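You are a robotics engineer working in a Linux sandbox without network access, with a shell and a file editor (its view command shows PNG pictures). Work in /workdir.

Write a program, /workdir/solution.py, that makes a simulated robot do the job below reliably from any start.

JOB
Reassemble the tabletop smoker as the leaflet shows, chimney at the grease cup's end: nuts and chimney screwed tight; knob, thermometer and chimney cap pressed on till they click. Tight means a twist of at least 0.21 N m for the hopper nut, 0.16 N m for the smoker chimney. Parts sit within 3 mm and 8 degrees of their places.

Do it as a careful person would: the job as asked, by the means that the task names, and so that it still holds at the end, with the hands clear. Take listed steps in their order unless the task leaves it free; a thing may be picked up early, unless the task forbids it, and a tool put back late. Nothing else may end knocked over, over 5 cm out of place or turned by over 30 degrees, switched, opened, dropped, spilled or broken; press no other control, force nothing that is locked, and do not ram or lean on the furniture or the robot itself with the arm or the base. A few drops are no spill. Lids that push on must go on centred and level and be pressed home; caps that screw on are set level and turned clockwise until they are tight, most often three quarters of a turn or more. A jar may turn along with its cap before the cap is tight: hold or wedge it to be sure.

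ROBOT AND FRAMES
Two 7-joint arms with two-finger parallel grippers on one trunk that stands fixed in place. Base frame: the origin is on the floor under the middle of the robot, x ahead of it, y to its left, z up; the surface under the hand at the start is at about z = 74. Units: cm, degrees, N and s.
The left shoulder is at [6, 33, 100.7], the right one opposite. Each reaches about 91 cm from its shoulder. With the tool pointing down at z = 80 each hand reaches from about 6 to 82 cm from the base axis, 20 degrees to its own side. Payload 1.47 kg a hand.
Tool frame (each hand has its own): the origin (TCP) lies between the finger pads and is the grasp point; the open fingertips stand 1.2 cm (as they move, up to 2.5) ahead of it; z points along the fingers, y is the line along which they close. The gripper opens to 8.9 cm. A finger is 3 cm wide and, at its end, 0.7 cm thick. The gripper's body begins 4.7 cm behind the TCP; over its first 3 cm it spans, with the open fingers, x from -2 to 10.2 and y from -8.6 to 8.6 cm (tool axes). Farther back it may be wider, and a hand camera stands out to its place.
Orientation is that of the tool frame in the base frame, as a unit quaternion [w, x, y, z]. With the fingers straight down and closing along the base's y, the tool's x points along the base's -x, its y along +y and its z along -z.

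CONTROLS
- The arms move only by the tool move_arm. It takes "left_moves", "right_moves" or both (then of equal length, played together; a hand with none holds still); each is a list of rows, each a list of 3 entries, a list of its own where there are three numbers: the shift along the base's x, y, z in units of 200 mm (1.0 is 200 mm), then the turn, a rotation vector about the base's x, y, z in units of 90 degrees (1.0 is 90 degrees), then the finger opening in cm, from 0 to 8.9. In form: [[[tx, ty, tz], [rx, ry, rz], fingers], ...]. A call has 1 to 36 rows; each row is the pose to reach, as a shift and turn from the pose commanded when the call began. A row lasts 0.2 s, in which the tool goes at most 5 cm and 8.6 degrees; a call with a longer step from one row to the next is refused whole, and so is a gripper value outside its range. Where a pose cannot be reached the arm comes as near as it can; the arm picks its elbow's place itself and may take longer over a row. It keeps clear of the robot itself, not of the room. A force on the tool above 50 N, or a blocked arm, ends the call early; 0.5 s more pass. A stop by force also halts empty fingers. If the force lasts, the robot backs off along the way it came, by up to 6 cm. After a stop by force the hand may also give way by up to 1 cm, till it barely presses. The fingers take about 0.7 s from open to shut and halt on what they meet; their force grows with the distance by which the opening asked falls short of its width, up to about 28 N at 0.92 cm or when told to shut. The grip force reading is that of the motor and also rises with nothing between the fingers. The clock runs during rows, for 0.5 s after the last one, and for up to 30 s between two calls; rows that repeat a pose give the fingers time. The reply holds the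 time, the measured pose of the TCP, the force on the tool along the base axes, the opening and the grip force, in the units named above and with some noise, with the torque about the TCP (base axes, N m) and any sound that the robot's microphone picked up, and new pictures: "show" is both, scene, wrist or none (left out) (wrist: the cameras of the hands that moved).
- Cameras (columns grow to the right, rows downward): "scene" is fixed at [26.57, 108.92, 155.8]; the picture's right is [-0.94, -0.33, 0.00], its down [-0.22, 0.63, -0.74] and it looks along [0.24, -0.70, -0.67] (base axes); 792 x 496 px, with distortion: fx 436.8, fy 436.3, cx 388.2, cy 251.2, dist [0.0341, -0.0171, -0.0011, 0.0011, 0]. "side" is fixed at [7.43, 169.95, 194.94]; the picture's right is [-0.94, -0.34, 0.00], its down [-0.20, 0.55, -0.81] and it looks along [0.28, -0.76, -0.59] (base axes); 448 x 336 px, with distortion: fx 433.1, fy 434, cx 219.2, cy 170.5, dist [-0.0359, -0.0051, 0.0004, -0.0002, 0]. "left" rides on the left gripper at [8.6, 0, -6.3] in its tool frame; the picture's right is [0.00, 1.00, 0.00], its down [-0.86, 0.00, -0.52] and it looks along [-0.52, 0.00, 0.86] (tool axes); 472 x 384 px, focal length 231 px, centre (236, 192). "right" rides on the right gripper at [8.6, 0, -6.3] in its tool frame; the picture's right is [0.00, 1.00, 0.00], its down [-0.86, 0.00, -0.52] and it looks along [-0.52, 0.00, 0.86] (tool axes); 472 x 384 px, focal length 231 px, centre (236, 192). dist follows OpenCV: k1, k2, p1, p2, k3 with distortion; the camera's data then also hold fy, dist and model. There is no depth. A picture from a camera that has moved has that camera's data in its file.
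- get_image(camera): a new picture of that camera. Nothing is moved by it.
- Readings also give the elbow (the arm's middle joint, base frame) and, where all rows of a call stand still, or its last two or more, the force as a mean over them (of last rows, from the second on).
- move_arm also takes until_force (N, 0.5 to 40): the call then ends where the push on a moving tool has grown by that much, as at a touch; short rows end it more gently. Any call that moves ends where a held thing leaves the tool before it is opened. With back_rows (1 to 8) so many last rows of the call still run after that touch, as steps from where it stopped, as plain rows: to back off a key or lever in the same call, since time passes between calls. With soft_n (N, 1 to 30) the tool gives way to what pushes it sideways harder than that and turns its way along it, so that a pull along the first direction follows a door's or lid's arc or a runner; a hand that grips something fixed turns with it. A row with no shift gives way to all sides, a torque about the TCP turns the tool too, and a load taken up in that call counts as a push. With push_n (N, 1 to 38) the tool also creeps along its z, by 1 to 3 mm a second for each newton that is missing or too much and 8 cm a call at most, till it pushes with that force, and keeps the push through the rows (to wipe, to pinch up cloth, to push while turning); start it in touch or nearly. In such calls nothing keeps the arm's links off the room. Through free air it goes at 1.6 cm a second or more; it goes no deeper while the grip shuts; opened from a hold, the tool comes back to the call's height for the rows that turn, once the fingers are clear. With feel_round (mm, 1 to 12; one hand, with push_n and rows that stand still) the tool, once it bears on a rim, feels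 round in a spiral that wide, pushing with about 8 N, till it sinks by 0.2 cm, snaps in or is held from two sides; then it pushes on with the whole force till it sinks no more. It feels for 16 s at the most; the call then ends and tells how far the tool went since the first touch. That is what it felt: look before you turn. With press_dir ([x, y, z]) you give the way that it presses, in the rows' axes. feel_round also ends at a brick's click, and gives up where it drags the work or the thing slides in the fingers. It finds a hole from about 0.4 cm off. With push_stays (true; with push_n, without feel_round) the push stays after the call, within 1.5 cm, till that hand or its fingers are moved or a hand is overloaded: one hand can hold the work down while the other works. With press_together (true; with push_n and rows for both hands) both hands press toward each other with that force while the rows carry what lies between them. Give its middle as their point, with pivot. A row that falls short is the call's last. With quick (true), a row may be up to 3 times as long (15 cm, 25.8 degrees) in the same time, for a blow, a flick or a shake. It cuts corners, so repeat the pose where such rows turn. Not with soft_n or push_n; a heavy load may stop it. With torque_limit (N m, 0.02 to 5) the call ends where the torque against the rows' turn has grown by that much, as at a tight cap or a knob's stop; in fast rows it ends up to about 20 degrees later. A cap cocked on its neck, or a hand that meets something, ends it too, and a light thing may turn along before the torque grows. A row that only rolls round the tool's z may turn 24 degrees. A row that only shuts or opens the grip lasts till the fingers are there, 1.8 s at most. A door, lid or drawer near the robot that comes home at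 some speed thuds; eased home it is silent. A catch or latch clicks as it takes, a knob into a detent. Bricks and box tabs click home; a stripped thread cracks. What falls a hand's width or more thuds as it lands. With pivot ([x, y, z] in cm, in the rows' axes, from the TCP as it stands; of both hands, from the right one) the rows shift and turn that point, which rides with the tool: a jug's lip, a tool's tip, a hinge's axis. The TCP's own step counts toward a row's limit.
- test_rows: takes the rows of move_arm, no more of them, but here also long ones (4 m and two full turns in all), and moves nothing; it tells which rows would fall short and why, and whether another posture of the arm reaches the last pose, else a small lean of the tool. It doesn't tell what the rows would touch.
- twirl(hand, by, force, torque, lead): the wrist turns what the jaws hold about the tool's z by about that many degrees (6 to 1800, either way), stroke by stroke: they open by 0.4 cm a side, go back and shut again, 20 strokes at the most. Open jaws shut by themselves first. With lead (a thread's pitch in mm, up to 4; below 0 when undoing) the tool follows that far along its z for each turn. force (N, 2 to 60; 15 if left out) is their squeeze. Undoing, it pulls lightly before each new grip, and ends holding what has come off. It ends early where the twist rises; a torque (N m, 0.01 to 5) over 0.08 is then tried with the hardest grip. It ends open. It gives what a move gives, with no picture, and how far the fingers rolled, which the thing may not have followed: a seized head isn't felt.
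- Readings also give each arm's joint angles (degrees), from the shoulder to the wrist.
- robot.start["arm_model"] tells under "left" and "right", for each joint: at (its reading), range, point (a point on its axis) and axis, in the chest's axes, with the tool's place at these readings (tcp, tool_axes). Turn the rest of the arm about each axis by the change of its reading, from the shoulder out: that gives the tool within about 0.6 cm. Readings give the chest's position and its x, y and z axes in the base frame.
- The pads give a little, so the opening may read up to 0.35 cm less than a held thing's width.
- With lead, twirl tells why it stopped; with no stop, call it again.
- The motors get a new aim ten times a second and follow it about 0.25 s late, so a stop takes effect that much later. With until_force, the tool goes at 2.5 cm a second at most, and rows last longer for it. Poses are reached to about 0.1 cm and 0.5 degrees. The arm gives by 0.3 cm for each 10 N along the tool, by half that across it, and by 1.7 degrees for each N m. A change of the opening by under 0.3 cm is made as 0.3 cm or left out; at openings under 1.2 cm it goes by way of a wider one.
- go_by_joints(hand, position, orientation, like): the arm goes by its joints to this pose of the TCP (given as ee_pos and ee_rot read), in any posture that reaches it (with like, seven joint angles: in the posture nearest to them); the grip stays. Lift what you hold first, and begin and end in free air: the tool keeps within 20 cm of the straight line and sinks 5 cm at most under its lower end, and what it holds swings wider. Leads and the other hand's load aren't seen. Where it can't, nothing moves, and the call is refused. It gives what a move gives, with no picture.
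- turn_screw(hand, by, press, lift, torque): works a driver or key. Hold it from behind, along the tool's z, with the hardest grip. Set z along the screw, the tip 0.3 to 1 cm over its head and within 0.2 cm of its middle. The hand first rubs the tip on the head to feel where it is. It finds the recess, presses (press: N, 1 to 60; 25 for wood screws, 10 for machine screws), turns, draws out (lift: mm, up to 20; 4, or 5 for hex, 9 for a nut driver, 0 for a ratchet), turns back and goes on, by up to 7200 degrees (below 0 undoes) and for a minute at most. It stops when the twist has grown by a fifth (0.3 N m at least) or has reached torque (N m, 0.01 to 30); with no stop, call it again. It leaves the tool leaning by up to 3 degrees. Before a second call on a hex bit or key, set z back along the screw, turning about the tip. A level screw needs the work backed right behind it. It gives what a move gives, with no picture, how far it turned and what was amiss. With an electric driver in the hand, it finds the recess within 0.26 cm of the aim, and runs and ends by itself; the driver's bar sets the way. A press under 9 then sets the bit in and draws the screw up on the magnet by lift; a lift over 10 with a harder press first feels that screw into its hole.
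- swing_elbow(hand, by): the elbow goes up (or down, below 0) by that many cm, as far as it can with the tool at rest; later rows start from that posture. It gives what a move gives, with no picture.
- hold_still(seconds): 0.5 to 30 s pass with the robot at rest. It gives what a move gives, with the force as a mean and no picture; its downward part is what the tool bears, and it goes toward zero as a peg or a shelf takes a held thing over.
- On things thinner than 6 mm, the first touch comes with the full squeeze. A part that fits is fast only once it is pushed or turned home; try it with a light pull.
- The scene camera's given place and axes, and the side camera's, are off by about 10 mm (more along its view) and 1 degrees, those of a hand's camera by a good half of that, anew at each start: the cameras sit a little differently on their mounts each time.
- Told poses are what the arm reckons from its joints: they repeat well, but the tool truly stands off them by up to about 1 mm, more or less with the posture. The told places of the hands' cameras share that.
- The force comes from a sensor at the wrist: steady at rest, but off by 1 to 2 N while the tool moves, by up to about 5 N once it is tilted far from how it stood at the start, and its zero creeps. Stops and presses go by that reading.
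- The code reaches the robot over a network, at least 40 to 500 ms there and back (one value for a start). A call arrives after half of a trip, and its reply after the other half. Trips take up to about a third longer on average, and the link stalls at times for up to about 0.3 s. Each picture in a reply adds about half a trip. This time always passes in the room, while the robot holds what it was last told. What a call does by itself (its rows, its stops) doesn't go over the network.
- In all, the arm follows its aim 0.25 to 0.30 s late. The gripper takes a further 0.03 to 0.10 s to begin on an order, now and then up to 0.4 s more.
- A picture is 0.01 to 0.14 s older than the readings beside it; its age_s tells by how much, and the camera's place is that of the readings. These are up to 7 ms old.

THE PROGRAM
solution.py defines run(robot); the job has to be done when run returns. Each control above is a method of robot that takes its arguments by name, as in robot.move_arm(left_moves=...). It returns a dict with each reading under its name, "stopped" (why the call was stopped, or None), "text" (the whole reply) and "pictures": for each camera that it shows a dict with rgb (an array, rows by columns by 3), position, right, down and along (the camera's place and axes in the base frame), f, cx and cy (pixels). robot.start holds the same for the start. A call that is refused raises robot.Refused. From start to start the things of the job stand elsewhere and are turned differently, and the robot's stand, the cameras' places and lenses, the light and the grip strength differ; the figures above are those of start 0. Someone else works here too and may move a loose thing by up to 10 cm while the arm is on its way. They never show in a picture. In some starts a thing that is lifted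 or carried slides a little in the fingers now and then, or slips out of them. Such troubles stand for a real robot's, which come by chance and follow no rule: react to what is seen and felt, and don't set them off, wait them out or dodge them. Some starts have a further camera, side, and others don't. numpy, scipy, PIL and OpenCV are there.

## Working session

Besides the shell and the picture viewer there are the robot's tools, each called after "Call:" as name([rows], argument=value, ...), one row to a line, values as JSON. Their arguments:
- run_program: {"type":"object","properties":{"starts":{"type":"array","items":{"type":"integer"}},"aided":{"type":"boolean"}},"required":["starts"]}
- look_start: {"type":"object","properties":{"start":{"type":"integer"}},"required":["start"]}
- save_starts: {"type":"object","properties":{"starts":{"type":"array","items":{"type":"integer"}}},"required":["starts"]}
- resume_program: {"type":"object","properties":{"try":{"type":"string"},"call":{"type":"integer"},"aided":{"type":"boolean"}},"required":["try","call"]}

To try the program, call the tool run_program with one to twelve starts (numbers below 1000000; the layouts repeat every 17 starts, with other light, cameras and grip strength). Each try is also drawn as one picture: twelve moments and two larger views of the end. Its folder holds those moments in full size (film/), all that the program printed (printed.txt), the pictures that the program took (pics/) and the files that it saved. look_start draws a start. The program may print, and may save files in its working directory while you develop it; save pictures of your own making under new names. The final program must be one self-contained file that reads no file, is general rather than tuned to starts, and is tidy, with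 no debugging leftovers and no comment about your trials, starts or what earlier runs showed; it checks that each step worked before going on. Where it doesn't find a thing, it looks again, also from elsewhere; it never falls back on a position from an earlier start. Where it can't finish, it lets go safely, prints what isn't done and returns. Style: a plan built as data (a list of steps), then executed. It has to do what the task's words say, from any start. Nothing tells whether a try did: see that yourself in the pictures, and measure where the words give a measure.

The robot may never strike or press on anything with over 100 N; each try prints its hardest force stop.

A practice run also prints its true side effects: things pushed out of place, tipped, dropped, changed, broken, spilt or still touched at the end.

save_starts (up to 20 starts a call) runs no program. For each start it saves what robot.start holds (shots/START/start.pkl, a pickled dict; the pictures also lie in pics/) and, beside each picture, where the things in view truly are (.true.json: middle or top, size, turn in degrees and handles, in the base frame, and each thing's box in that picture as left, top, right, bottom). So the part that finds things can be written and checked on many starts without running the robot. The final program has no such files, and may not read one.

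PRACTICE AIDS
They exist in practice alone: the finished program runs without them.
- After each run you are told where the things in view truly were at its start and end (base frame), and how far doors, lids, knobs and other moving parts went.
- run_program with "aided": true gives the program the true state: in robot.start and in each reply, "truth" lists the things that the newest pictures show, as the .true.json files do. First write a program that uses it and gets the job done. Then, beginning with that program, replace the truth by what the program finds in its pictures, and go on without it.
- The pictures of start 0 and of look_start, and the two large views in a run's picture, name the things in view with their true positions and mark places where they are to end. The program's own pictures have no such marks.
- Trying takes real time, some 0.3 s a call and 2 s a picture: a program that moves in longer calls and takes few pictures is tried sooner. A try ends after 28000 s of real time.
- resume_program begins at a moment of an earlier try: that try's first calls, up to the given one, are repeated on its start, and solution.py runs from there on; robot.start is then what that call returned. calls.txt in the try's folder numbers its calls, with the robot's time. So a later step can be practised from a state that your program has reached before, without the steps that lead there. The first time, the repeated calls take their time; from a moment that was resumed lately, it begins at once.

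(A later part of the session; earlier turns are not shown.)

```bash
cd /workdir; cat src/40_see.py
```

```text
# ---------------------------------------------------------------- pictures

def colour_classes(tones):
    """How much each pixel looks like each colour; tones are log RGB relative to the table's wood."""
    light = (tones[..., 0] + tones[..., 1] + tones[..., 2]) / 3
    warm = (tones[..., 0] - tones[..., 2]) / 0.36
    reddish = tones[..., 0] - tones[..., 1] - 0.11 * warm
    wood = ramp(np.abs(warm), 0.45, 0.2) * ramp(np.abs(reddish), 0.1, 0.05) * ramp(light, -0.85, -0.55)
    red, blue = ramp(reddish, 0.06, 0.16), ramp(warm, -1.6, -2.2)
    grey = ramp(warm, -0.2, -0.5) * (1 - blue) * (1 - red)
    dark = np.maximum(ramp(light, -0.25, -0.6) * (1 - red) * (1 - blue), grey * ramp(light, 0.1, -0.25))
    return np.stack([np.maximum(wood, blue), grey * ramp(light, -1.2, -0.7), dark, red,
                     ramp(warm, 0.4, 0.9) * (1 - red), blue, grey * ramp(light, -0.1, 0.15)], -1)


def sample(image, pixels, kind=cv2.INTER_LINEAR):
    """The image's values at an array of pixel positions."""
    flat = np.clip(pixels.reshape(len(pixels), -1, 2), -9, 999).astype(np.float32)
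    values = cv2.remap(image, flat, None, kind, borderMode=cv2.BORDER_REPLICATE)
    return values.reshape(pixels.shape[:-1] + image.shape[2:])


class View:
    """A wrist camera's picture, with the camera's place."""

    def __init__(self, arm):
        picture = arm.reply["pictures"][arm.side]
        axes = Rotation.from_matrix(np.array([picture[k] for k in ("right", "down", "along")]).T).as_matrix()
        self.arm, self.tool, self.gap, self.rgb = arm, arm.pose, arm.gap, picture["rgb"]
        self.told = frame(picture["position"], axes)
        self.focal, self.centre = picture["f"], np.array([picture["cx"], picture["cy"]]) - 0.5
        self.update()

    def update(self):
        """Apply the arm's present idea of the camera's mount."""
        self.pose = self.told @ self.arm.mount
        self.eye, self.back = self.pose[:3, 3], inverse(self.pose)
        self.clear = np.zeros(self.rgb.shape[:2], np.uint8)
        self.clear[3:-3, 3:-3] = 1
        for _, rings in hand(self.gap, 0.12):
            corners = self.pixels(carry(self.tool, rings.reshape(-1, 3)))
            cv2.fillConvexPoly(self.clear, cv2.convexHull(np.clip(corners, -3000, 3000).astype(np.int32)), 0)

    def pixels(self, points):
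        local = carry(self.back, points)
        return local[..., :2] / np.maximum(local[..., 2:], 0.5) * self.focal + self.centre

    def shows(self, points, blockers=()):
        """Which points are in the picture, behind neither the fingers nor one of the (solid, pose) blockers."""
        seen = sample(self.clear, self.pixels(points), cv2.INTER_NEAREST) > 0
        rays = unit(points - self.eye)
        for solid, pose in blockers if seen.any() else ():
            middle = carry(pose, solid.middle) - self.eye
            near = seen & (middle @ middle - (rays @ middle) ** 2 < solid.bound ** 2)
            if near.any():
                back = inverse(pose)
                seen[near] = ~solid.hides(carry(back, self.eye), carry(back, points[near]))
        return seen

    def tones(self):
        return cv2.LUT(self.rgb, np.log(np.arange(256.0) + 4).astype(np.float32)) - self.arm.wood

    def flat(self, image, corner, cell, size):
        """The image drawn onto a level grid with rows along x and columns along y."""
        lens = np.array([[self.focal, 0, self.centre[0]], [0, self.focal, self.centre[1]], [0, 0, 1]])
        grid = np.array([[0, cell, corner[0]], [cell, 0, corner[1]], [0, 0, corner[2]], [0, 0, 1]])
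        flags = cv2.INTER_LINEAR | cv2.WARP_INVERSE_MAP
        return cv2.warpPerspective(image, lens @ self.back[:3] @ grid, size[::-1], flags=flags)


def wood_tone(views):
    """Log RGB of the table's wood as one camera sees it."""
    tones = np.concatenate([np.log(cv2.blur(view.rgb, (3, 3))[view.clear > 0][::11] + 4.0) for view in views])
    hues, middle = tones[:, [0, 2]] - tones[:, 1:2], np.array([0.11, -0.25])
    for width in (0.12, 0.08, 0.05):
        wooden = (np.linalg.norm(hues - middle, axis=1) < width) & (tones[:, 1] > np.percentile(tones[:, 1], 35))
        middle = np.median(hues[wooden], 0)
    return (np.median(tones[wooden, 1]) + np.array([middle[0], 0, middle[1]])).astype(np.float32)


def mount_from_features(views):
    """The camera's offset on its mount that makes the rays to matched features meet."""
    finder, rays, marks, pairs = cv2.SIFT_create(contrastThreshold=0.015), [], [], []
    for view in views:
        grey = (255 * (cv2.cvtColor(view.rgb, cv2.COLOR_RGB2GRAY) / 255) ** 0.7).astype(np.uint8)
        spots, found = finder.detectAndCompute(grey, cv2.erode(view.clear, np.ones((15, 15))))
        spots = (np.array([spot.pt for spot in spots]).reshape(-1, 2) - 0.25 - view.centre) / view.focal
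        rays.append(np.c_[spots, np.ones(len(spots))])
        marks.append(np.sqrt(found / found.sum(1, keepdims=True)) if len(spots) > 2 else None)
    for i, j in itertools.combinations([k for k, found in enumerate(marks) if found is not None], 2):
        distance = np.sqrt(np.maximum(2 - 2 * marks[i] @ marks[j].T, 0))
        best, ranked = distance.argmin(1), np.sort(distance, 1)
        good = (ranked[:, 0] < 0.75 * ranked[:, 1]) & (distance.argmin(0)[best] == np.arange(len(best)))
        pairs += [(i, j, rays[i][k], rays[j][best[k]]) for k in np.flatnonzero(good)]
    first, second, rays_a, rays_b = map(np.array, zip(*pairs))
    told = np.array([view.told for view in views])

    def meeting(change):
        poses = told @ nudged(np.eye(4), change)
        a, b, base = poses[first, :3, :3], poses[second, :3, :3], poses[second, :3, 3] - poses[first, :3, 3]
        ray_a, ray_b = np.einsum("nij,nj->ni", a, rays_a), np.einsum("nij,nj->ni", b, rays_b)
        line_a = np.einsum("nji,nj->ni", a, np.cross(base, ray_b))
        line_b = np.einsum("nji,nj->ni", b, np.cross(base, ray_a))
        miss = (rays_a * line_a).sum(1) / np.linalg.norm(np.c_[line_a[:, :2], line_b[:, :2]], axis=1)
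        normal = np.cross(ray_a, ray_b)
        depth = (np.cross(base, ray_b) * normal).sum(1) / (normal * normal).sum(1)
        return miss * views[0].focal, poses[first, 2, 3] + depth * ray_a[:, 2], depth

    change = np.zeros(6)
    miss, height, depth = meeting(change)
    sound = (np.abs(miss) < 16) & (depth > 5) & (np.abs(height - TABLE - 12) < 18)
    for scale in (4, 2, 1, 0.5):
        change = least_squares(lambda c: np.r_[meeting(c)[0][sound], 0.7 * c], change, loss="cauchy", f_scale=scale).x
    return nudged(np.eye(4), change)


# ---------------------------------------------------------------- fitting a solid to edges

def outline_in(view, solid, pose, blockers):
    """The points of a solid's outline that a picture shows, and the outline's direction there."""
    if view.shows(carry(pose, solid.probes)).any():
        spacing = length(carry(pose, solid.middle) - view.eye) / 130 * max(1, solid.radius / 5) ** 0.7
        points, along = solid.outline_points(carry(inverse(pose), view.eye), spacing)
        if len(points):
            seen = view.shows(carry(pose, points), blockers)
            return carry(pose, points[seen]), along[seen] @ pose[:3, :3].T
    return np.zeros((0, 3)), np.zeros((0, 3))


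def pad_edges(view):
    """Points on the edges of the finger pads that stand out against the table, and the edges' direction."""
    corner = np.array([-1.5, view.gap / 2 + 0.025, fingertip(view.gap) - 0.05])
    along = np.repeat([[1, 0, 0], [0, 0, -1]], 12, 0)
    points = corner + along * np.tile(np.linspace(0.4, 2.6, 12), 2)[:, None]
    return carry(view.tool, np.r_[points, points * [1, -1, 1]]), np.r_[along, along] @ view.tool[:3, :3].T


def edge_profiles(view, points, along, origin, reach):
    """For points on an outline: the contrast across it in half pixels, and the pixels per shift and turn."""
    steps = np.arange(-reach - 1, reach + 1.01, 0.5)
    if not len(points):
        return np.zeros((0, len(steps) - 2)), np.zeros((0, 6))
    pixels = view.pixels(points)
    tangent = unit(view.pixels(points + 0.05 * along) - pixels)
    normal = tangent[:, ::-1] * [-1, 1]
    strips = pixels[:, None, None] + steps[:, None, None] * normal[:, None, None]
    strips = strips + np.array([[-1], [0], [1]]) * tangent[:, None, None]
    profile = (sample(view.rgb, strips, cv2.INTER_CUBIC) / np.float32(255)).mean(2) ** 0.8
    profile += 1.5 * (profile - profile.mean(2, keepdims=True))
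    rates = np.stack([((view.pixels(points + 0.01 * axis) - pixels) * normal).sum(1) / 0.01 for axis in np.eye(3)], 1)
    return (np.linalg.norm(profile[:, 2:] - profile[:, :-2], axis=2),
            np.c_[rates, np.radians(np.cross(points - origin, rates))])


def solid_profiles(views, solid, pose, reach, blockers):
    each = [edge_profiles(view, *outline_in(view, solid, pose, blockers), pose[:3, 3], reach) for view in views]
    return tuple(map(np.concatenate, zip(*each)))


def nearest_edges(contrast, rates):
    """For each profile: the pixels to the likeliest edge and its weight; the rates pass through."""
    before, middle, after = contrast[:, :-2], contrast[:, 1:-1], contrast[:, 2:]
    reach = (middle.shape[1] + 1) / 4
    steps = np.arange(middle.shape[1]) / 2 - reach + 0.5
    appeal = np.sqrt(middle) * (middle >= after) * (middle > before) * np.exp(-0.5 * (steps / (0.6 * reach)) ** 2)
    best = np.arange(len(rates)), appeal.argmax(1)
    before, middle, after = before[best], middle[best], after[best]
    misses = steps[best[1]] + 0.25 * (before - after) / np.minimum(before - 2 * middle + after, -1e-6)
    weights = (appeal[best] > 0) * middle ** 2 / (middle ** 2 + 0.05 ** 2)
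    return misses * (weights > 0), weights, rates


def lock_on(solid, pose, views, freedom, blockers, reach):
    """Of many trial steps, in units of the expected spread, the one that puts the outline on the most contrast."""
    contrast, rates = solid_profiles(views, solid, pose, reach, blockers)
    best = np.zeros(freedom.shape[1])
    if len(rates) < 10:
        return best
    contrast, rates = thinned(350, contrast / (contrast + 0.1), (2 * rates @ freedom).astype(np.float32))
    contrast[:, [0, -1]] = contrast.mean()
    starts = np.arange(len(rates)) * contrast.shape[1]
    dice = np.random.default_rng(0).standard_normal((1500, len(best))).astype(np.float32)

    def worth(trials):
        places = np.clip(trials.astype(np.float32) @ rates.T + (2 * reach + 1.5), 0, contrast.shape[1] - 1)
        return contrast.ravel()[places.astype(np.int32) + starts].mean(1) - 0.003 * (trials ** 2).sum(1)

    trials = dice
    for width in (0.3, 0.1):
        leaders = trials[np.argsort(worth(trials))[-8:]]
        trials = np.r_[leaders, (leaders + width * dice[:400].reshape(50, 8, -1)).reshape(400, -1)]
    return trials[worth(trials).argmax()].astype(float)


def robust_step(rates, misses, weights, reach, so_far):
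    """Least squares that discounts stray edges; the unknowns are in units of their expected spread."""
    step = np.zeros(rates.shape[1])
    for _ in range(5):
        trust = weights / (1 + ((misses - rates @ step) / (0.3 * reach)) ** 2) / reach ** 2
        step = np.linalg.solve(rates.T @ (rates * trust[:, None]) + np.eye(len(step)), rates.T @ (trust * misses) - so_far)
    return step


def spread(shift=(0, 0, 0), turns=(0, 0, 0), axes=np.eye(3), lever=(0, 0, 0)):
    """The expected shifts and turns of a pose, as columns; the lever leads from the turns' pivot to its origin."""
    sizes, modes = np.r_[shift, turns], np.kron(np.eye(2), axes)
    modes[:3, 3:] = np.radians(np.cross(axes.T, lever)).T
    return (modes * sizes)[:, sizes > 0]


def fit(solid, pose, views, freedom, blockers=(), search=14):
    """The pose that lays the solid's outline on the pictures' edges, and the share of the outline that has an edge."""
    so_far = lock_on(solid, pose, views, freedom, blockers, search) if search else np.zeros(freedom.shape[1])
    pose = nudged(pose, freedom @ so_far)
    for reach in (3, 2, 1.5):
        misses, weights, rates = nearest_edges(*solid_profiles(views, solid, pose, reach, blockers))
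        step = robust_step(rates @ freedom, misses, weights, reach, so_far)
        pose, so_far = nudged(pose, freedom @ step), so_far + step
    left = misses - rates @ freedom @ step
    return pose, float((weights * np.exp(-0.5 * (left / 0.6) ** 2)).sum() / (len(left) + 8))


# ---------------------------------------------------------------- searching the table

class Chart:
    """Several pictures merged into plans of the table at any height: colours and the direction of edges."""

    def __init__(self, views, low, high, cell):
        self.low, self.cell, self.layers, self.views = np.array(low, float), cell, {}, views
        self.size = tuple(int(n) for n in np.ceil((np.array(high) - low) / cell))
        self.free = np.ones(self.size, bool)

    def layer(self, height):
        if height not in self.layers:
            total, weight = np.zeros(self.size + (9,), np.float32), np.full(self.size, 0.05, np.float32)
            for view in self.views:
                above = view.eye[2] - height
                centre = (view.eye[:2] - self.low) / self.cell
                low = np.clip(centre - 1.3 * above / self.cell, 0, self.size).astype(int)
                high = np.clip(centre + 1.3 * above / self.cell, 0, self.size).astype(int)
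                if min(high - low) < 3:
                    continue
                grid = [*(self.low + low * self.cell), height], self.cell, tuple((high - low).tolist())
                tones = view.flat(cv2.GaussianBlur(view.tones(), (0, 0), 0.4 * self.cell * view.focal / above), *grid)
                x, y = (np.arange(low[k], high[k], dtype=np.float32) - np.float32(centre[k]) for k in (0, 1))
                steep = 1 / (1 + (x[:, None] ** 2 + y ** 2) * np.float32(self.cell / above) ** 2) ** 3
                steep *= cv2.erode(view.flat(view.clear, *grid), np.ones((3, 3)))
                dx, dy = (cv2.Sobel(tones, cv2.CV_32F, k, 1 - k, scale=0.25) for k in (0, 1))
                xx, yy, xy = (np.einsum("ijk,ijk->ij", a, b) for a, b in ((dx, dx), (dy, dy), (dx, dy)))
                edges = np.stack([xx - yy, 2 * xy], -1) / (xx + yy + 0.06)[..., None]
                part = slice(low[0], high[0]), slice(low[1], high[1])
                total[part] += steep[..., None] * np.concatenate([colour_classes(tones), edges], -1)
                weight[part] += steep
            total /= weight[..., None]
            total[~self.free] = 0.6 * np.eye(9)[WOOD]
            self.layers[height] = (total * 127).astype(np.int8).transpose(2, 0, 1).copy()
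        return self.layers[height]

    def tally(self, points, channels, factors):
        """For each cell the weighted sum of the layers at these points, taken from that cell."""
        total = np.zeros(self.size, np.float32)
        rows, columns = self.size
        for (x, y, z), channel, factor in zip(points, channels, factors):
            i, j = int(round(x / self.cell)), int(round(y / self.cell))
            if abs(i) < rows and abs(j) < columns:
                layer = self.layer(TABLE + round((z - TABLE) / (2.5 * self.cell)) * 2.5 * self.cell)[channel]
                total[max(-i, 0):rows - i, max(-j, 0):columns - j] += (
                    np.float32(factor / 127) * layer[max(i, 0):rows + i, max(j, 0):columns + j])
        return total

    def inside(self, polygon):
        """Which cells lie in a polygon."""
        corners = np.round((np.asarray(polygon)[:, :2] - self.low) / self.cell)[:, ::-1].astype(np.int32)
        return cv2.fillPoly(np.zeros(self.size, np.uint8), [corners], 1) > 0

    def candidates(self, solid, rest, period, count):
        """The likeliest poses, in free cells, of a solid that rests on the table in the given way."""
        (edges, along), (skin, colours), ground = plan_marks(solid, rest)
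        extent = np.linalg.norm(edges[:, :2], axis=1).max()
        best, yaws = np.full(self.size, -9, np.float32), np.zeros(self.size)
        for yaw in np.arange(0, period, np.degrees(1.6 * self.cell / extent)) if period else [0]:
            pose = at(0, 0, TABLE, yaw)
            twice = np.radians(2 * yaw) + 2 * np.arctan2(along[:, 1], along[:, 0])
            score = self.tally(carry(pose, np.r_[edges, edges]), np.repeat([7, 8], len(edges)),
                               -np.r_[np.cos(twice), np.sin(twice)] / len(edges))
            score += 0.25
            score *= 0.1 + self.tally(carry(pose, skin), colours, np.full(len(skin), 1 / len(skin)))
            score *= 0.4 + self.tally(carry(pose, ground), [WOOD] * len(ground), np.full(len(ground), 1 / len(ground)))
            yaws[score > best], best = yaw, np.maximum(best, score)
        peaks = np.argwhere(self.free & (best == cv2.dilate(best, np.ones((5, 5)))))
        peaks = peaks[np.argsort(-best[tuple(peaks.T)])[:count]]
        return [(float(best[i, j]), at(*(self.low + self.cell * np.array([i, j])), TABLE, yaws[i, j]) @ rest) for i, j in peaks]


def thinned(count, *arrays):
    keep = np.unique((np.arange(count) * 0.618034 % 1 * len(arrays[0])).astype(int))
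    return [array[keep] for array in arrays]


def footprint(solid, pose):
    return cv2.convexHull(carry(pose, solid.vertices)[:, :2].astype(np.float32))[:, 0]


def plan_marks(solid, rest):
    """What a solid at rest shows from above: points on its edges, on its skin and on the table around it."""
    eye = carry(inverse(rest), 400 * UP)
    edges, along = solid.outline_points(eye, solid.radius / 25)
    skin, colours = solid.surface_points(300)
    seen = ~solid.hides(eye, skin, 0.02)
    rim = footprint(solid, rest) @ np.eye(2, 3)
    ground = np.concatenate([np.linspace(a, b, 1 + int(length(b - a) / 0.4), False) for a, b in zip(rim, np.roll(rim, 1, 0))])
    low, seen = edges[:, 2] < 14, seen & (skin[:, 2] < 14)
    return (thinned(70, carry(rest, edges[low]), along[low] @ rest[:3, :3].T), thinned(24, carry(rest, skin[seen]), colours[seen]),
            thinned(20, ground + unit(ground - ground.mean(0)) * (0.8 + solid.radius / 15))[0])


def colour_match(solid, pose, views, blockers=()):
    """How well the pictures show the solid's colours at this pose."""
    skin, colours = solid.surface_points(120)
    matches = [np.zeros(3)]
    for view in views:
        seen = view.shows(carry(pose, skin), blockers) & ~solid.hides(carry(inverse(pose), view.eye), skin, 0.02)
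        if seen.any():
            tones = np.log(sample(view.rgb, view.pixels(carry(pose, skin[seen]))) + 4.0) - view.arm.wood
            classes = colour_classes(tones)
            classes[:, STEEL] = np.maximum(classes[:, STEEL], 0.5 * classes[:, [WOOD, DARK]].max(1))
            matches.append(classes[np.arange(len(tones)), colours[seen]])
    return float(np.concatenate(matches).mean())


def best_views(views, solid, pose, count, blockers=()):
    """The pictures that show most of a solid, from near by and from above."""
    points = carry(pose, solid.probes)
    worth = [view.shows(points, blockers).mean() * (view.eye[2] - pose[2, 3]) / length(view.eye - pose[:3, 3]) ** 2
             for view in views]
    return [views[k] for k in np.argsort(worth)[::-1][:count] if worth[k] > 0.4 * max(worth)]


def camera_rates(view, pose, rates):
    """From the pixels per shift and turn of a solid: those per shift and turn of the camera, in its own axes."""
    turning = rates[:, 3:] + np.radians(np.cross(pose[:3, 3] - view.eye, rates[:, :3]))
    return -np.c_[rates[:, :3] @ view.pose[:3, :3], turning @ view.pose[:3, :3]]
```

```bash
cd /workdir; cat src/50_scene.py src/60_plan.py
```

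```text
# ---------------------------------------------------------------- what lies where

WORKSPACE = (10, -85), (125, 95)
SEARCH_ORDER = (["smoker", "hood"],
                ["pan", "grate", "grate", "hopper", "cover", "guard", "baffle", "cradle", "stand"],
                ["leaflet"],
                ["nut", "nut", "motor", "fan", "knob", "cup", "pot", "plate", "cap", "thermometer"],
                ["chimney", "auger"])


class Thing:
    def __init__(self, kind, pose):
        self.kind, self.solid, self.pose = kind, SOLIDS[kind], pose
        self.fitted = self.held = False

    @property
    def middle(self):
        return carry(self.pose, self.solid.middle)

    def covers(self, point):
        return cv2.pointPolygonTest(footprint(self.solid, self.pose), tuple(map(float, point[:2])), False) > 0


def resting_freedom(kind, pose, scale=1.0):
    """How a thing that rests on the table may differ from a pose; the auger may lean on its cradle."""
    radius = SOLIDS[kind].radius
    shift = scale * min(0.2 + radius / 25, 0.7)
    if kind == "auger":
        return np.c_[spread([shift] * 3, (0, 5 * scale, 3 * scale), turn([0, 0, yaw_of(pose)])),
                     np.kron([1, 200], pose[:3, 0]) * shift]
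    return spread((shift, shift, 0), (0, 0, min(np.degrees(shift / radius), 6)))


class Scene:
    def __init__(self):
        self.things, self.table, self.level = [], None, TABLE

    def all(self, kind):
        return [thing for thing in self.things if thing.kind == kind]

    def blockers(self, *but):
        return [(thing.solid, thing.pose) for thing in self.things if thing not in but]

    def find_table(self, views):
        chart = Chart(views, *WORKSPACE, 0.5)
        wood = cv2.morphologyEx((chart.layer(TABLE)[WOOD] - chart.layer(TABLE)[BLUE] > 90).astype(np.uint8), cv2.MORPH_OPEN, np.ones((5, 5)))
        _, labels, sizes, _ = cv2.connectedComponentsWithStats(wood)
        cells = np.argwhere((sizes[:, cv2.CC_STAT_AREA] > 150)[labels] & (wood > 0))
        self.table = cv2.boxPoints(cv2.minAreaRect((chart.low + chart.cell * cells).astype(np.float32)))

    def judge(self, kind, pose, views, but=None):
        """Fit a thing near a pose; gives how convincing that is, and the pose."""
        solid, blockers = SOLIDS[kind], self.blockers(but)
        views = best_views(views, solid, pose, 3, blockers)
        if not views:
            return 0.0, pose
        pose, edges = fit(solid, pose, views, resting_freedom(kind, pose), blockers)
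        if kind in ("auger", "leaflet"):
            pose, edges = fit(solid, pose, views, resting_freedom(kind, pose), blockers)
        return edges * (0.3 + 0.7 * colour_match(solid, pose, views, blockers)), pose

    def search(self, kinds, views, low, high, but=None):
        """Look for things of these kinds where no other thing is; gives the best explanation, thing by thing."""
        charts, guesses = {}, []
        for kind in sorted(set(kinds)):
            solid = SOLIDS[kind]
            cell = 0.3 if solid.radius < 5.5 else 0.5 if solid.radius < 12 else 0.9
            if cell not in charts:
                charts[cell] = chart = Chart(views, low, high, cell)
                chart.free = cv2.dilate(chart.inside(self.table).astype(np.uint8), np.ones((3, 3))) > 0
                for thing in self.things:
                    if thing is not but and thing.kind != "cradle":
                        chart.free &= ~chart.inside(footprint(thing.solid, thing.pose))
            found = sorted((c for rest in RESTS[kind] for c in charts[cell].candidates(solid, *rest, 5)), key=lambda c: -c[0])
            poses = [pose for score, pose in found[:6] if score > 0.4 * found[0][0]]
            if kind in ("hood", "chimney"):
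                poses += [nudged(pose, np.r_[2 * (carry(pose, 3.25 * UP) - pose[:3, 3]) * [1, 1, 0], 0, 0, 180]) for pose in poses]
            guesses += [(*self.judge(kind, pose, views, but), kind) for pose in poses]
        wanted, result = list(kinds), []
        for score, pose, kind in sorted(guesses, key=lambda guess: -guess[0]):
            thing = Thing(kind, pose)
            if kind in wanted and score > 0.15 and not any(t.covers(thing.middle) or thing.covers(t.middle) for t in result):
                thing.score = score
                thing.rival = max([0] + [s for s, p, k in guesses if k == kind and length(p[:3, 3] - pose[:3, 3]) > 2 and s < score])
                wanted.remove(kind)
                result.append(thing)
        return result

    def survey(self, views):
        """Find every thing that is still missing; gives the kinds that were not found."""
        self.find_table(views)
        missing = []
        for kinds in SEARCH_ORDER:
            wanted = [kind for k, kind in enumerate(kinds) if kinds[:k].count(kind) >= len(self.all(kind))]
            found = self.search(wanted, views, self.table.min(0) - 6, self.table.max(0) + 6)
            self.things += found
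            missing += [kind for kind in set(wanted) if len(self.all(kind)) < kinds.count(kind)]
        return missing

    def adjust(self, views, arms):
        """Refine the cameras' mounts and the poses of all things together."""
        things = [thing for thing in self.things if thing.kind not in ("leaflet", "auger", "cradle", "stand")]
        so_far = np.zeros(13 + 3 * len(things))
        for reach in (4, 3, 2, 1.5, 1.2):
            rows = []
            for view, (k, thing) in itertools.product(views, enumerate(things + [None])):
                if thing:
                    pose, found = thing.pose, solid_profiles([view], thing.solid, thing.pose, reach, self.blockers(thing))
                else:
                    pose, found = view.tool, edge_profiles(view, *pad_edges(view), view.tool[:3, 3], reach)
                misses, weights, rates = nearest_edges(*found)
                whole, first = np.zeros((len(misses), len(so_far)), np.float32), 6 * arms.index(view.arm)
                whole[:, first:first + 6] = camera_rates(view, pose, rates)
                if thing:
                    whole[:, [13 + 3 * k, 14 + 3 * k, 12, 15 + 3 * k]] = rates[:, [0, 1, 2, 5]]
                rows.append((whole, misses, weights))
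            step = robust_step(*map(np.concatenate, zip(*rows)), reach, so_far)
            so_far += step
            for k, arm in enumerate(arms):
                arm.mount = arm.mount @ nudged(np.eye(4), step[6 * k:6 * k + 6])
            for thing, (x, y, yaw) in zip(things, step[13:].reshape(-1, 3)):
                thing.pose = nudged(thing.pose, np.array([x, y, step[12], 0, 0, yaw]))
            self.level += step[12]
            for view in views:
                view.update()


# ---------------------------------------------------------------- room to move

def box_points(low, high, spacing):
    """A grid of points on the faces of a box."""
    lines = [np.linspace(a, b, 1 + int(np.ceil((b - a) / spacing))) for a, b in zip(low, high)]
    points = np.stack(np.meshgrid(*lines), -1).reshape(-1, 3)
    return points[((points == low) | (points == high)).any(1)]


def hand_points(gap):
    """Points on the outside of the fingers, the gripper and its camera, in the tool's frame."""
    tip, side = fingertip(gap), gap / 2
    half = np.concatenate([
        box_points((-1.5, side + 0.4, tip - 2), (1.5, side + 0.7, tip), 0.75),
        box_points((-1.6, side + 0.4, tip - 3.9), (1.6, side + 1.1, tip - 2), 1.1),
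        box_points((-1.6, side + 0.3, tip - 7.5), (1.6, side + 4.1, tip - 4.4), 1.7),
        box_points((-2.2, 0, -8), (2.2, 5, -4.7), 1.7),
        box_points((6.8, 0, -9.5), (10.6, 2, -4.7), 1.7),
        box_points((-3.9, 0, -23), (3.9, 5, -8), 3),
        box_points((-6.3, 0, -16), (-3.9, 2, -11), 3)])
    return np.r_[half, half * [1, -1, 1]].astype(np.float32)


class Relief:
    """The heights of things on a grid, as they are and widened by three margins."""
    CELL = 0.25
    EXACT, CLOSE, NEAR, FAR = range(4)

    def __init__(self, placed):
        self.size = (np.subtract(*WORKSPACE[::-1]) / self.CELL).astype(int)
        heights = np.full(self.size.prod(), TABLE, np.float32)
        for solid, pose in placed:
            points = carry(pose, solid.dust)
            points = points[np.argsort(points[:, 2])]
            cells = self.cells(points)
            heights[cells] = np.maximum(heights[cells], points[:, 2])
        discs = [cv2.getStructuringElement(cv2.MORPH_ELLIPSE, (n, n)) for n in (1, 5, 11, 23)]
        self.maps = [cv2.dilate(heights.reshape(self.size), disc).ravel() for disc in discs]

    def cells(self, points):
        i, j = (np.clip((points[..., k] - WORKSPACE[0][k]) / self.CELL, 0, self.size[k] - 1).astype(np.int32) for k in (0, 1))
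        return i * self.size[1] + j

    def depths(self, tools, body):
        """For each margin and each pose, how deep the body's points lie under the heights."""
        result = [np.zeros((4, 0))]
        for k in range(0, len(tools), 200):
            some = tools[k:k + 200].astype(np.float32)
            points = body @ some[:, :3, :3].transpose(0, 2, 1) + some[:, None, :3, 3]
            cells = self.cells(points)
            result.append([(heights[cells] - points[..., 2]).max(1) for heights in self.maps])
        return np.concatenate(result, 1)

    def forearm_depth(self, arm, tools):
        share = np.linspace(0, 0.6, 14)[:, None]
        points = arm.wrist(tools)[:, None] * (1 - share) + arm.shoulder * share
        return (self.maps[self.FAR][self.cells(points)] + 6.5 - points[..., 2]).max(1)


def effort(arm, tools, gap, rise, relief, own=None):
    """How hard it is to come down from `rise` to each pose; `own` is the relief of the part to be gripped."""
    cost = np.maximum(arm.strain(tools), arm.strain(tools + frame(rise * UP) - np.eye(4)))
    within, body = np.isfinite(cost), hand_points(gap)
    tools = tools[within]
    depths = relief.depths(tools, body)
    blocked = (depths[Relief.EXACT] > -0.1) | (relief.forearm_depth(arm, tools) > 0)
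    if own:
        blocked |= own.depths(tools, body)[Relief.EXACT] > 0
    camera = relief.depths(tools, body[np.abs(body[:, 0]) > 2.1])[Relief.NEAR]
    cost[within] += np.where(blocked, np.inf, 3 * ramp(depths[Relief.CLOSE], -0.2, 0.3)
                             + ramp(depths[Relief.NEAR], -0.2, 0.5) + 4 * ramp(camera, -1.5, 0))
    return cost


def flight(arm, goal, relief, step, angle):
    """Poses that lead the hand and its load over everything on the table to the goal."""
    body = hand_points(max(arm.gap, arm.opening))
    if arm.load:
        body = np.r_[body, carry(arm.load.hold, arm.load.solid.surface_points(400)[0]).astype(np.float32)]
    path = np.array([arm.aim] + [pose for pose, _ in arm.between([goal], step, angle)])
    for _ in range(3):
        needs = path[:, 2, 3] + np.maximum(relief.depths(path, body)[Relief.FAR] + 1.5, relief.forearm_depth(arm, path) + 1)
        apart = np.abs(np.subtract.outer(*[np.arange(len(path))] * 2))
        path[:, 2, 3] = np.maximum(path[:, 2, 3], (needs - 2.5 * np.maximum(apart - 1, 0)).max(1))
        path = np.array([arm.within_reach(pose) for pose in path])
    first, last = ([[pose] * 2 if pose[2, 3] > end[2, 3] + 1 else [] for pose, end in ((path[0], arm.aim), (path[-1], goal))])
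    return first + list(path[1:]) + last + [goal]


# ---------------------------------------------------------------- grips

Pinch = namedtuple("Pinch", "width tools costs")
PITCHES = (0, 10, -10, 20, -20, 30, -30, 38, -38, 45, -45, 52, -52, 58, -58)
ALL_ROUND = tuple(range(0, 360, 20))


def pinch(width, low, high, yaws=ALL_ROUND, x=0.0, leans=(0,), rest=UPRIGHT, cost=0.0):
    """Tool poses in a part's frame whose pads hold the stretch from low to high; at yaw 0 they close along y."""
    pad = box_points((-1.5, 0, fingertip(width) - 3.5), (1.5, 0, fingertip(width)), 0.1)
    tools, costs = [], []
    for pitch in PITCHES:
        points = pad @ tool_axes(0, pitch).T
        height = low - points[:, 2].min()
        tool = frame([-points[points[:, 2] + height < high, 0].mean(), 0, height], tool_axes(0, pitch))
        for yaw, lean in itertools.product(yaws, leans):
            leaning = frame((high - width / 2) * UP, turn([lean, 0, 0])) @ at(z=width / 2 - high)
            tools.append(inverse(rest) @ at(x, yaw=yaw) @ leaning @ tool)
            costs.append(cost + 0.07 * np.hypot(pitch, lean))
    return Pinch(width, np.array(tools), np.array(costs))


ALONG_X, ALONG_Y = (90, 270), (0, 180)
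GRIPS = {
    "knob": [pinch(3.0, 0.35, 1.8)],
    "fan": [pinch(2.0, 3.2, 5.6, ALONG_Y)],
    "motor": [pinch(4.03, 2.15, 4.3, ALONG_X), pinch(3.94, 2.15, 4.55, ALONG_Y, cost=0.5)],
    "auger": [pinch(2.5, -0.7, 1.25, ALONG_Y)],
    "hopper": [pinch(0.3, 6.7, 9.1, ALONG_X, x=5.35), pinch(0.3, 6.7, 9.1, ALONG_X, x=-5.35)],
    "nut": [pinch(2.92, 0.3, 1.45)],
    "guard": [pinch(0.39, 0.65, 2.4, ALONG_X), pinch(3.2, 0.65, 2.4, ALONG_Y, cost=2)],
    "cover": [pinch(2.36, 1.15, 3.0)],
    "cup": [pinch(4.4, 3.0, 4.8)],
    "pot": [pinch(5.6, 1.6, 3.6)],
    "plate": [pinch(0.98, 2.3, 4.0)],
    "baffle": [pinch(0.3, 5.1, 6.25, ALONG_Y), pinch(4.0, 5.1, 6.25, ALONG_X, cost=2)],
    "pan": [pinch(0.3, 0.55, 1.8, ALONG_Y), pinch(6.0, 0.55, 1.8, ALONG_X, cost=2)],
    "grate": [pinch(0.43, 0.7, 2.4, ALONG_X), pinch(3.5, 0.7, 2.4, ALONG_Y, cost=2)],
    "hood": [pinch(1.28, 8.4, 10.64, ALONG_Y, leans=PITCHES)],
    "thermometer": [pinch(3.86, 2.85, 3.9)],
    "chimney": [pinch(3.6, 4.0, 6.5), pinch(3.6, 0.35, 3.3, ALONG_Y, x=1.0, rest=RESTS["chimney"][1][0])],
    "cap": [pinch(1.96, 1.4, 2.36)],
}
HOVER, OPEN_BY, LET_GO_BY = 6.0, 1.6, 0.7
Move = namedtuple("Move", "cost arm width grip goal")


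def grip_frame(thing):
    """The thing's pose without the roll of a lying cylinder, which makes no difference to a grip."""
    if thing.kind != "auger":
        return thing.pose
    axis = thing.pose[:3, 0]
    side = unit(np.cross(UP, axis))
    return frame(thing.pose[:3, 3], np.array([axis, side, np.cross(axis, side)]).T)


class Router:
    """Chooses the arm and the grip for carrying a part, and a place on the table to change them."""

    def __init__(self, scene, arms, thing):
        self.scene, self.arms, self.thing = scene, arms, thing
        self.relief, self.own = Relief(scene.blockers(thing)), Relief([(thing.solid, thing.pose)])
        self.hands = list(itertools.product(arms, GRIPS[thing.kind]))

    def efforts(self, poses, slack, rise, own=None, sweep=(0,)):
        """One row for each pose of the part, one column for each arm and grip."""
        return np.concatenate([
            np.max([effort(arm, (np.array(poses) @ at(yaw=-a))[:, None] @ grips.tools, grips.width + slack, rise, self.relief, own)
                    for a in sweep], 0) + grips.costs / 2 for arm, grips in self.hands], 1)

    def cheapest(self, costs, goals):
        row, column = np.unravel_index(costs.argmin(), costs.shape)
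        arm, width, grip = [(arm, grips.width, tool) for arm, grips in self.hands for tool in grips.tools][column]
        return Move(costs[row, column], arm, width, grip, goals[row])

    def spots(self, rest):
        """Free places on the table for the part, in this way of resting."""
        solid = self.thing.solid
        radius = np.linalg.norm(carry(rest, solid.vertices)[:, :2], axis=1).max()
        free = (self.relief.maps[Relief.EXACT] <= TABLE).reshape(self.relief.size).astype(np.uint8)
        corners = (self.scene.table - WORKSPACE[0]) / Relief.CELL
        free &= cv2.fillPoly(np.zeros_like(free), [corners[:, ::-1].astype(np.int32)], 1)
        room = cv2.distanceTransform(free, cv2.DIST_L2, 5)[::8, ::8] * Relief.CELL - radius
        cells = np.argwhere(room > 1.5)
        places = WORKSPACE[0] + 8 * Relief.CELL * cells
        reach = np.array([np.linalg.norm(places - arm.shoulder[:2], axis=1) for arm in self.arms])
        order = np.argsort(np.abs(reach - 48).min(0) / 4 + reach.max(0) / 6 - np.minimum(room[tuple(cells.T)], 7))
        chosen = []
        for place in places[order]:
            if len(chosen) < 14 and all(length(place - other) > 7 for other in chosen):
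                chosen.append(place)
        yaws = range(0, 360, 20) if rest is not UPRIGHT or RESTS[self.thing.kind][0][1] else [0]
        return [at(*place, self.scene.level, yaw) @ rest for place in chosen for yaw in yaws]

    def next_move(self, goals, rise, sweep=(0,)):
        """The move to one of the goals, or else to a place from which they are reached."""
        start = grip_frame(self.thing)
        taking = self.efforts([start], LET_GO_BY if self.thing.fitted else OPEN_BY, HOVER, self.own)
        putting = self.efforts(goals, LET_GO_BY, rise, sweep=sweep)
        direct = self.cheapest(taking + putting, goals)
        if direct.cost < 9:
            return direct, True
        rest = RESTS["chimney"][1][0] if tilt_of(start) > 60 else at(z=1.25) if self.thing.kind == "auger" else UPRIGHT
        spots = self.spots(rest) if self.thing.kind != "thermometer" else []
        if spots:
            there = self.efforts(spots, OPEN_BY, HOVER)
            away = np.array([length(spot[:3, 3] - start[:3, 3]) / 40 for spot in spots])
            relay = self.cheapest(taking + there + ((there + putting.min(0)).min(1) + away + 3)[:, None], spots)
            if relay.cost < direct.cost:
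                return relay, False
        if np.isinf(direct.cost):
            raise Trouble(f"no arm can bring the {self.thing.kind} to its place")
        return direct, True
```

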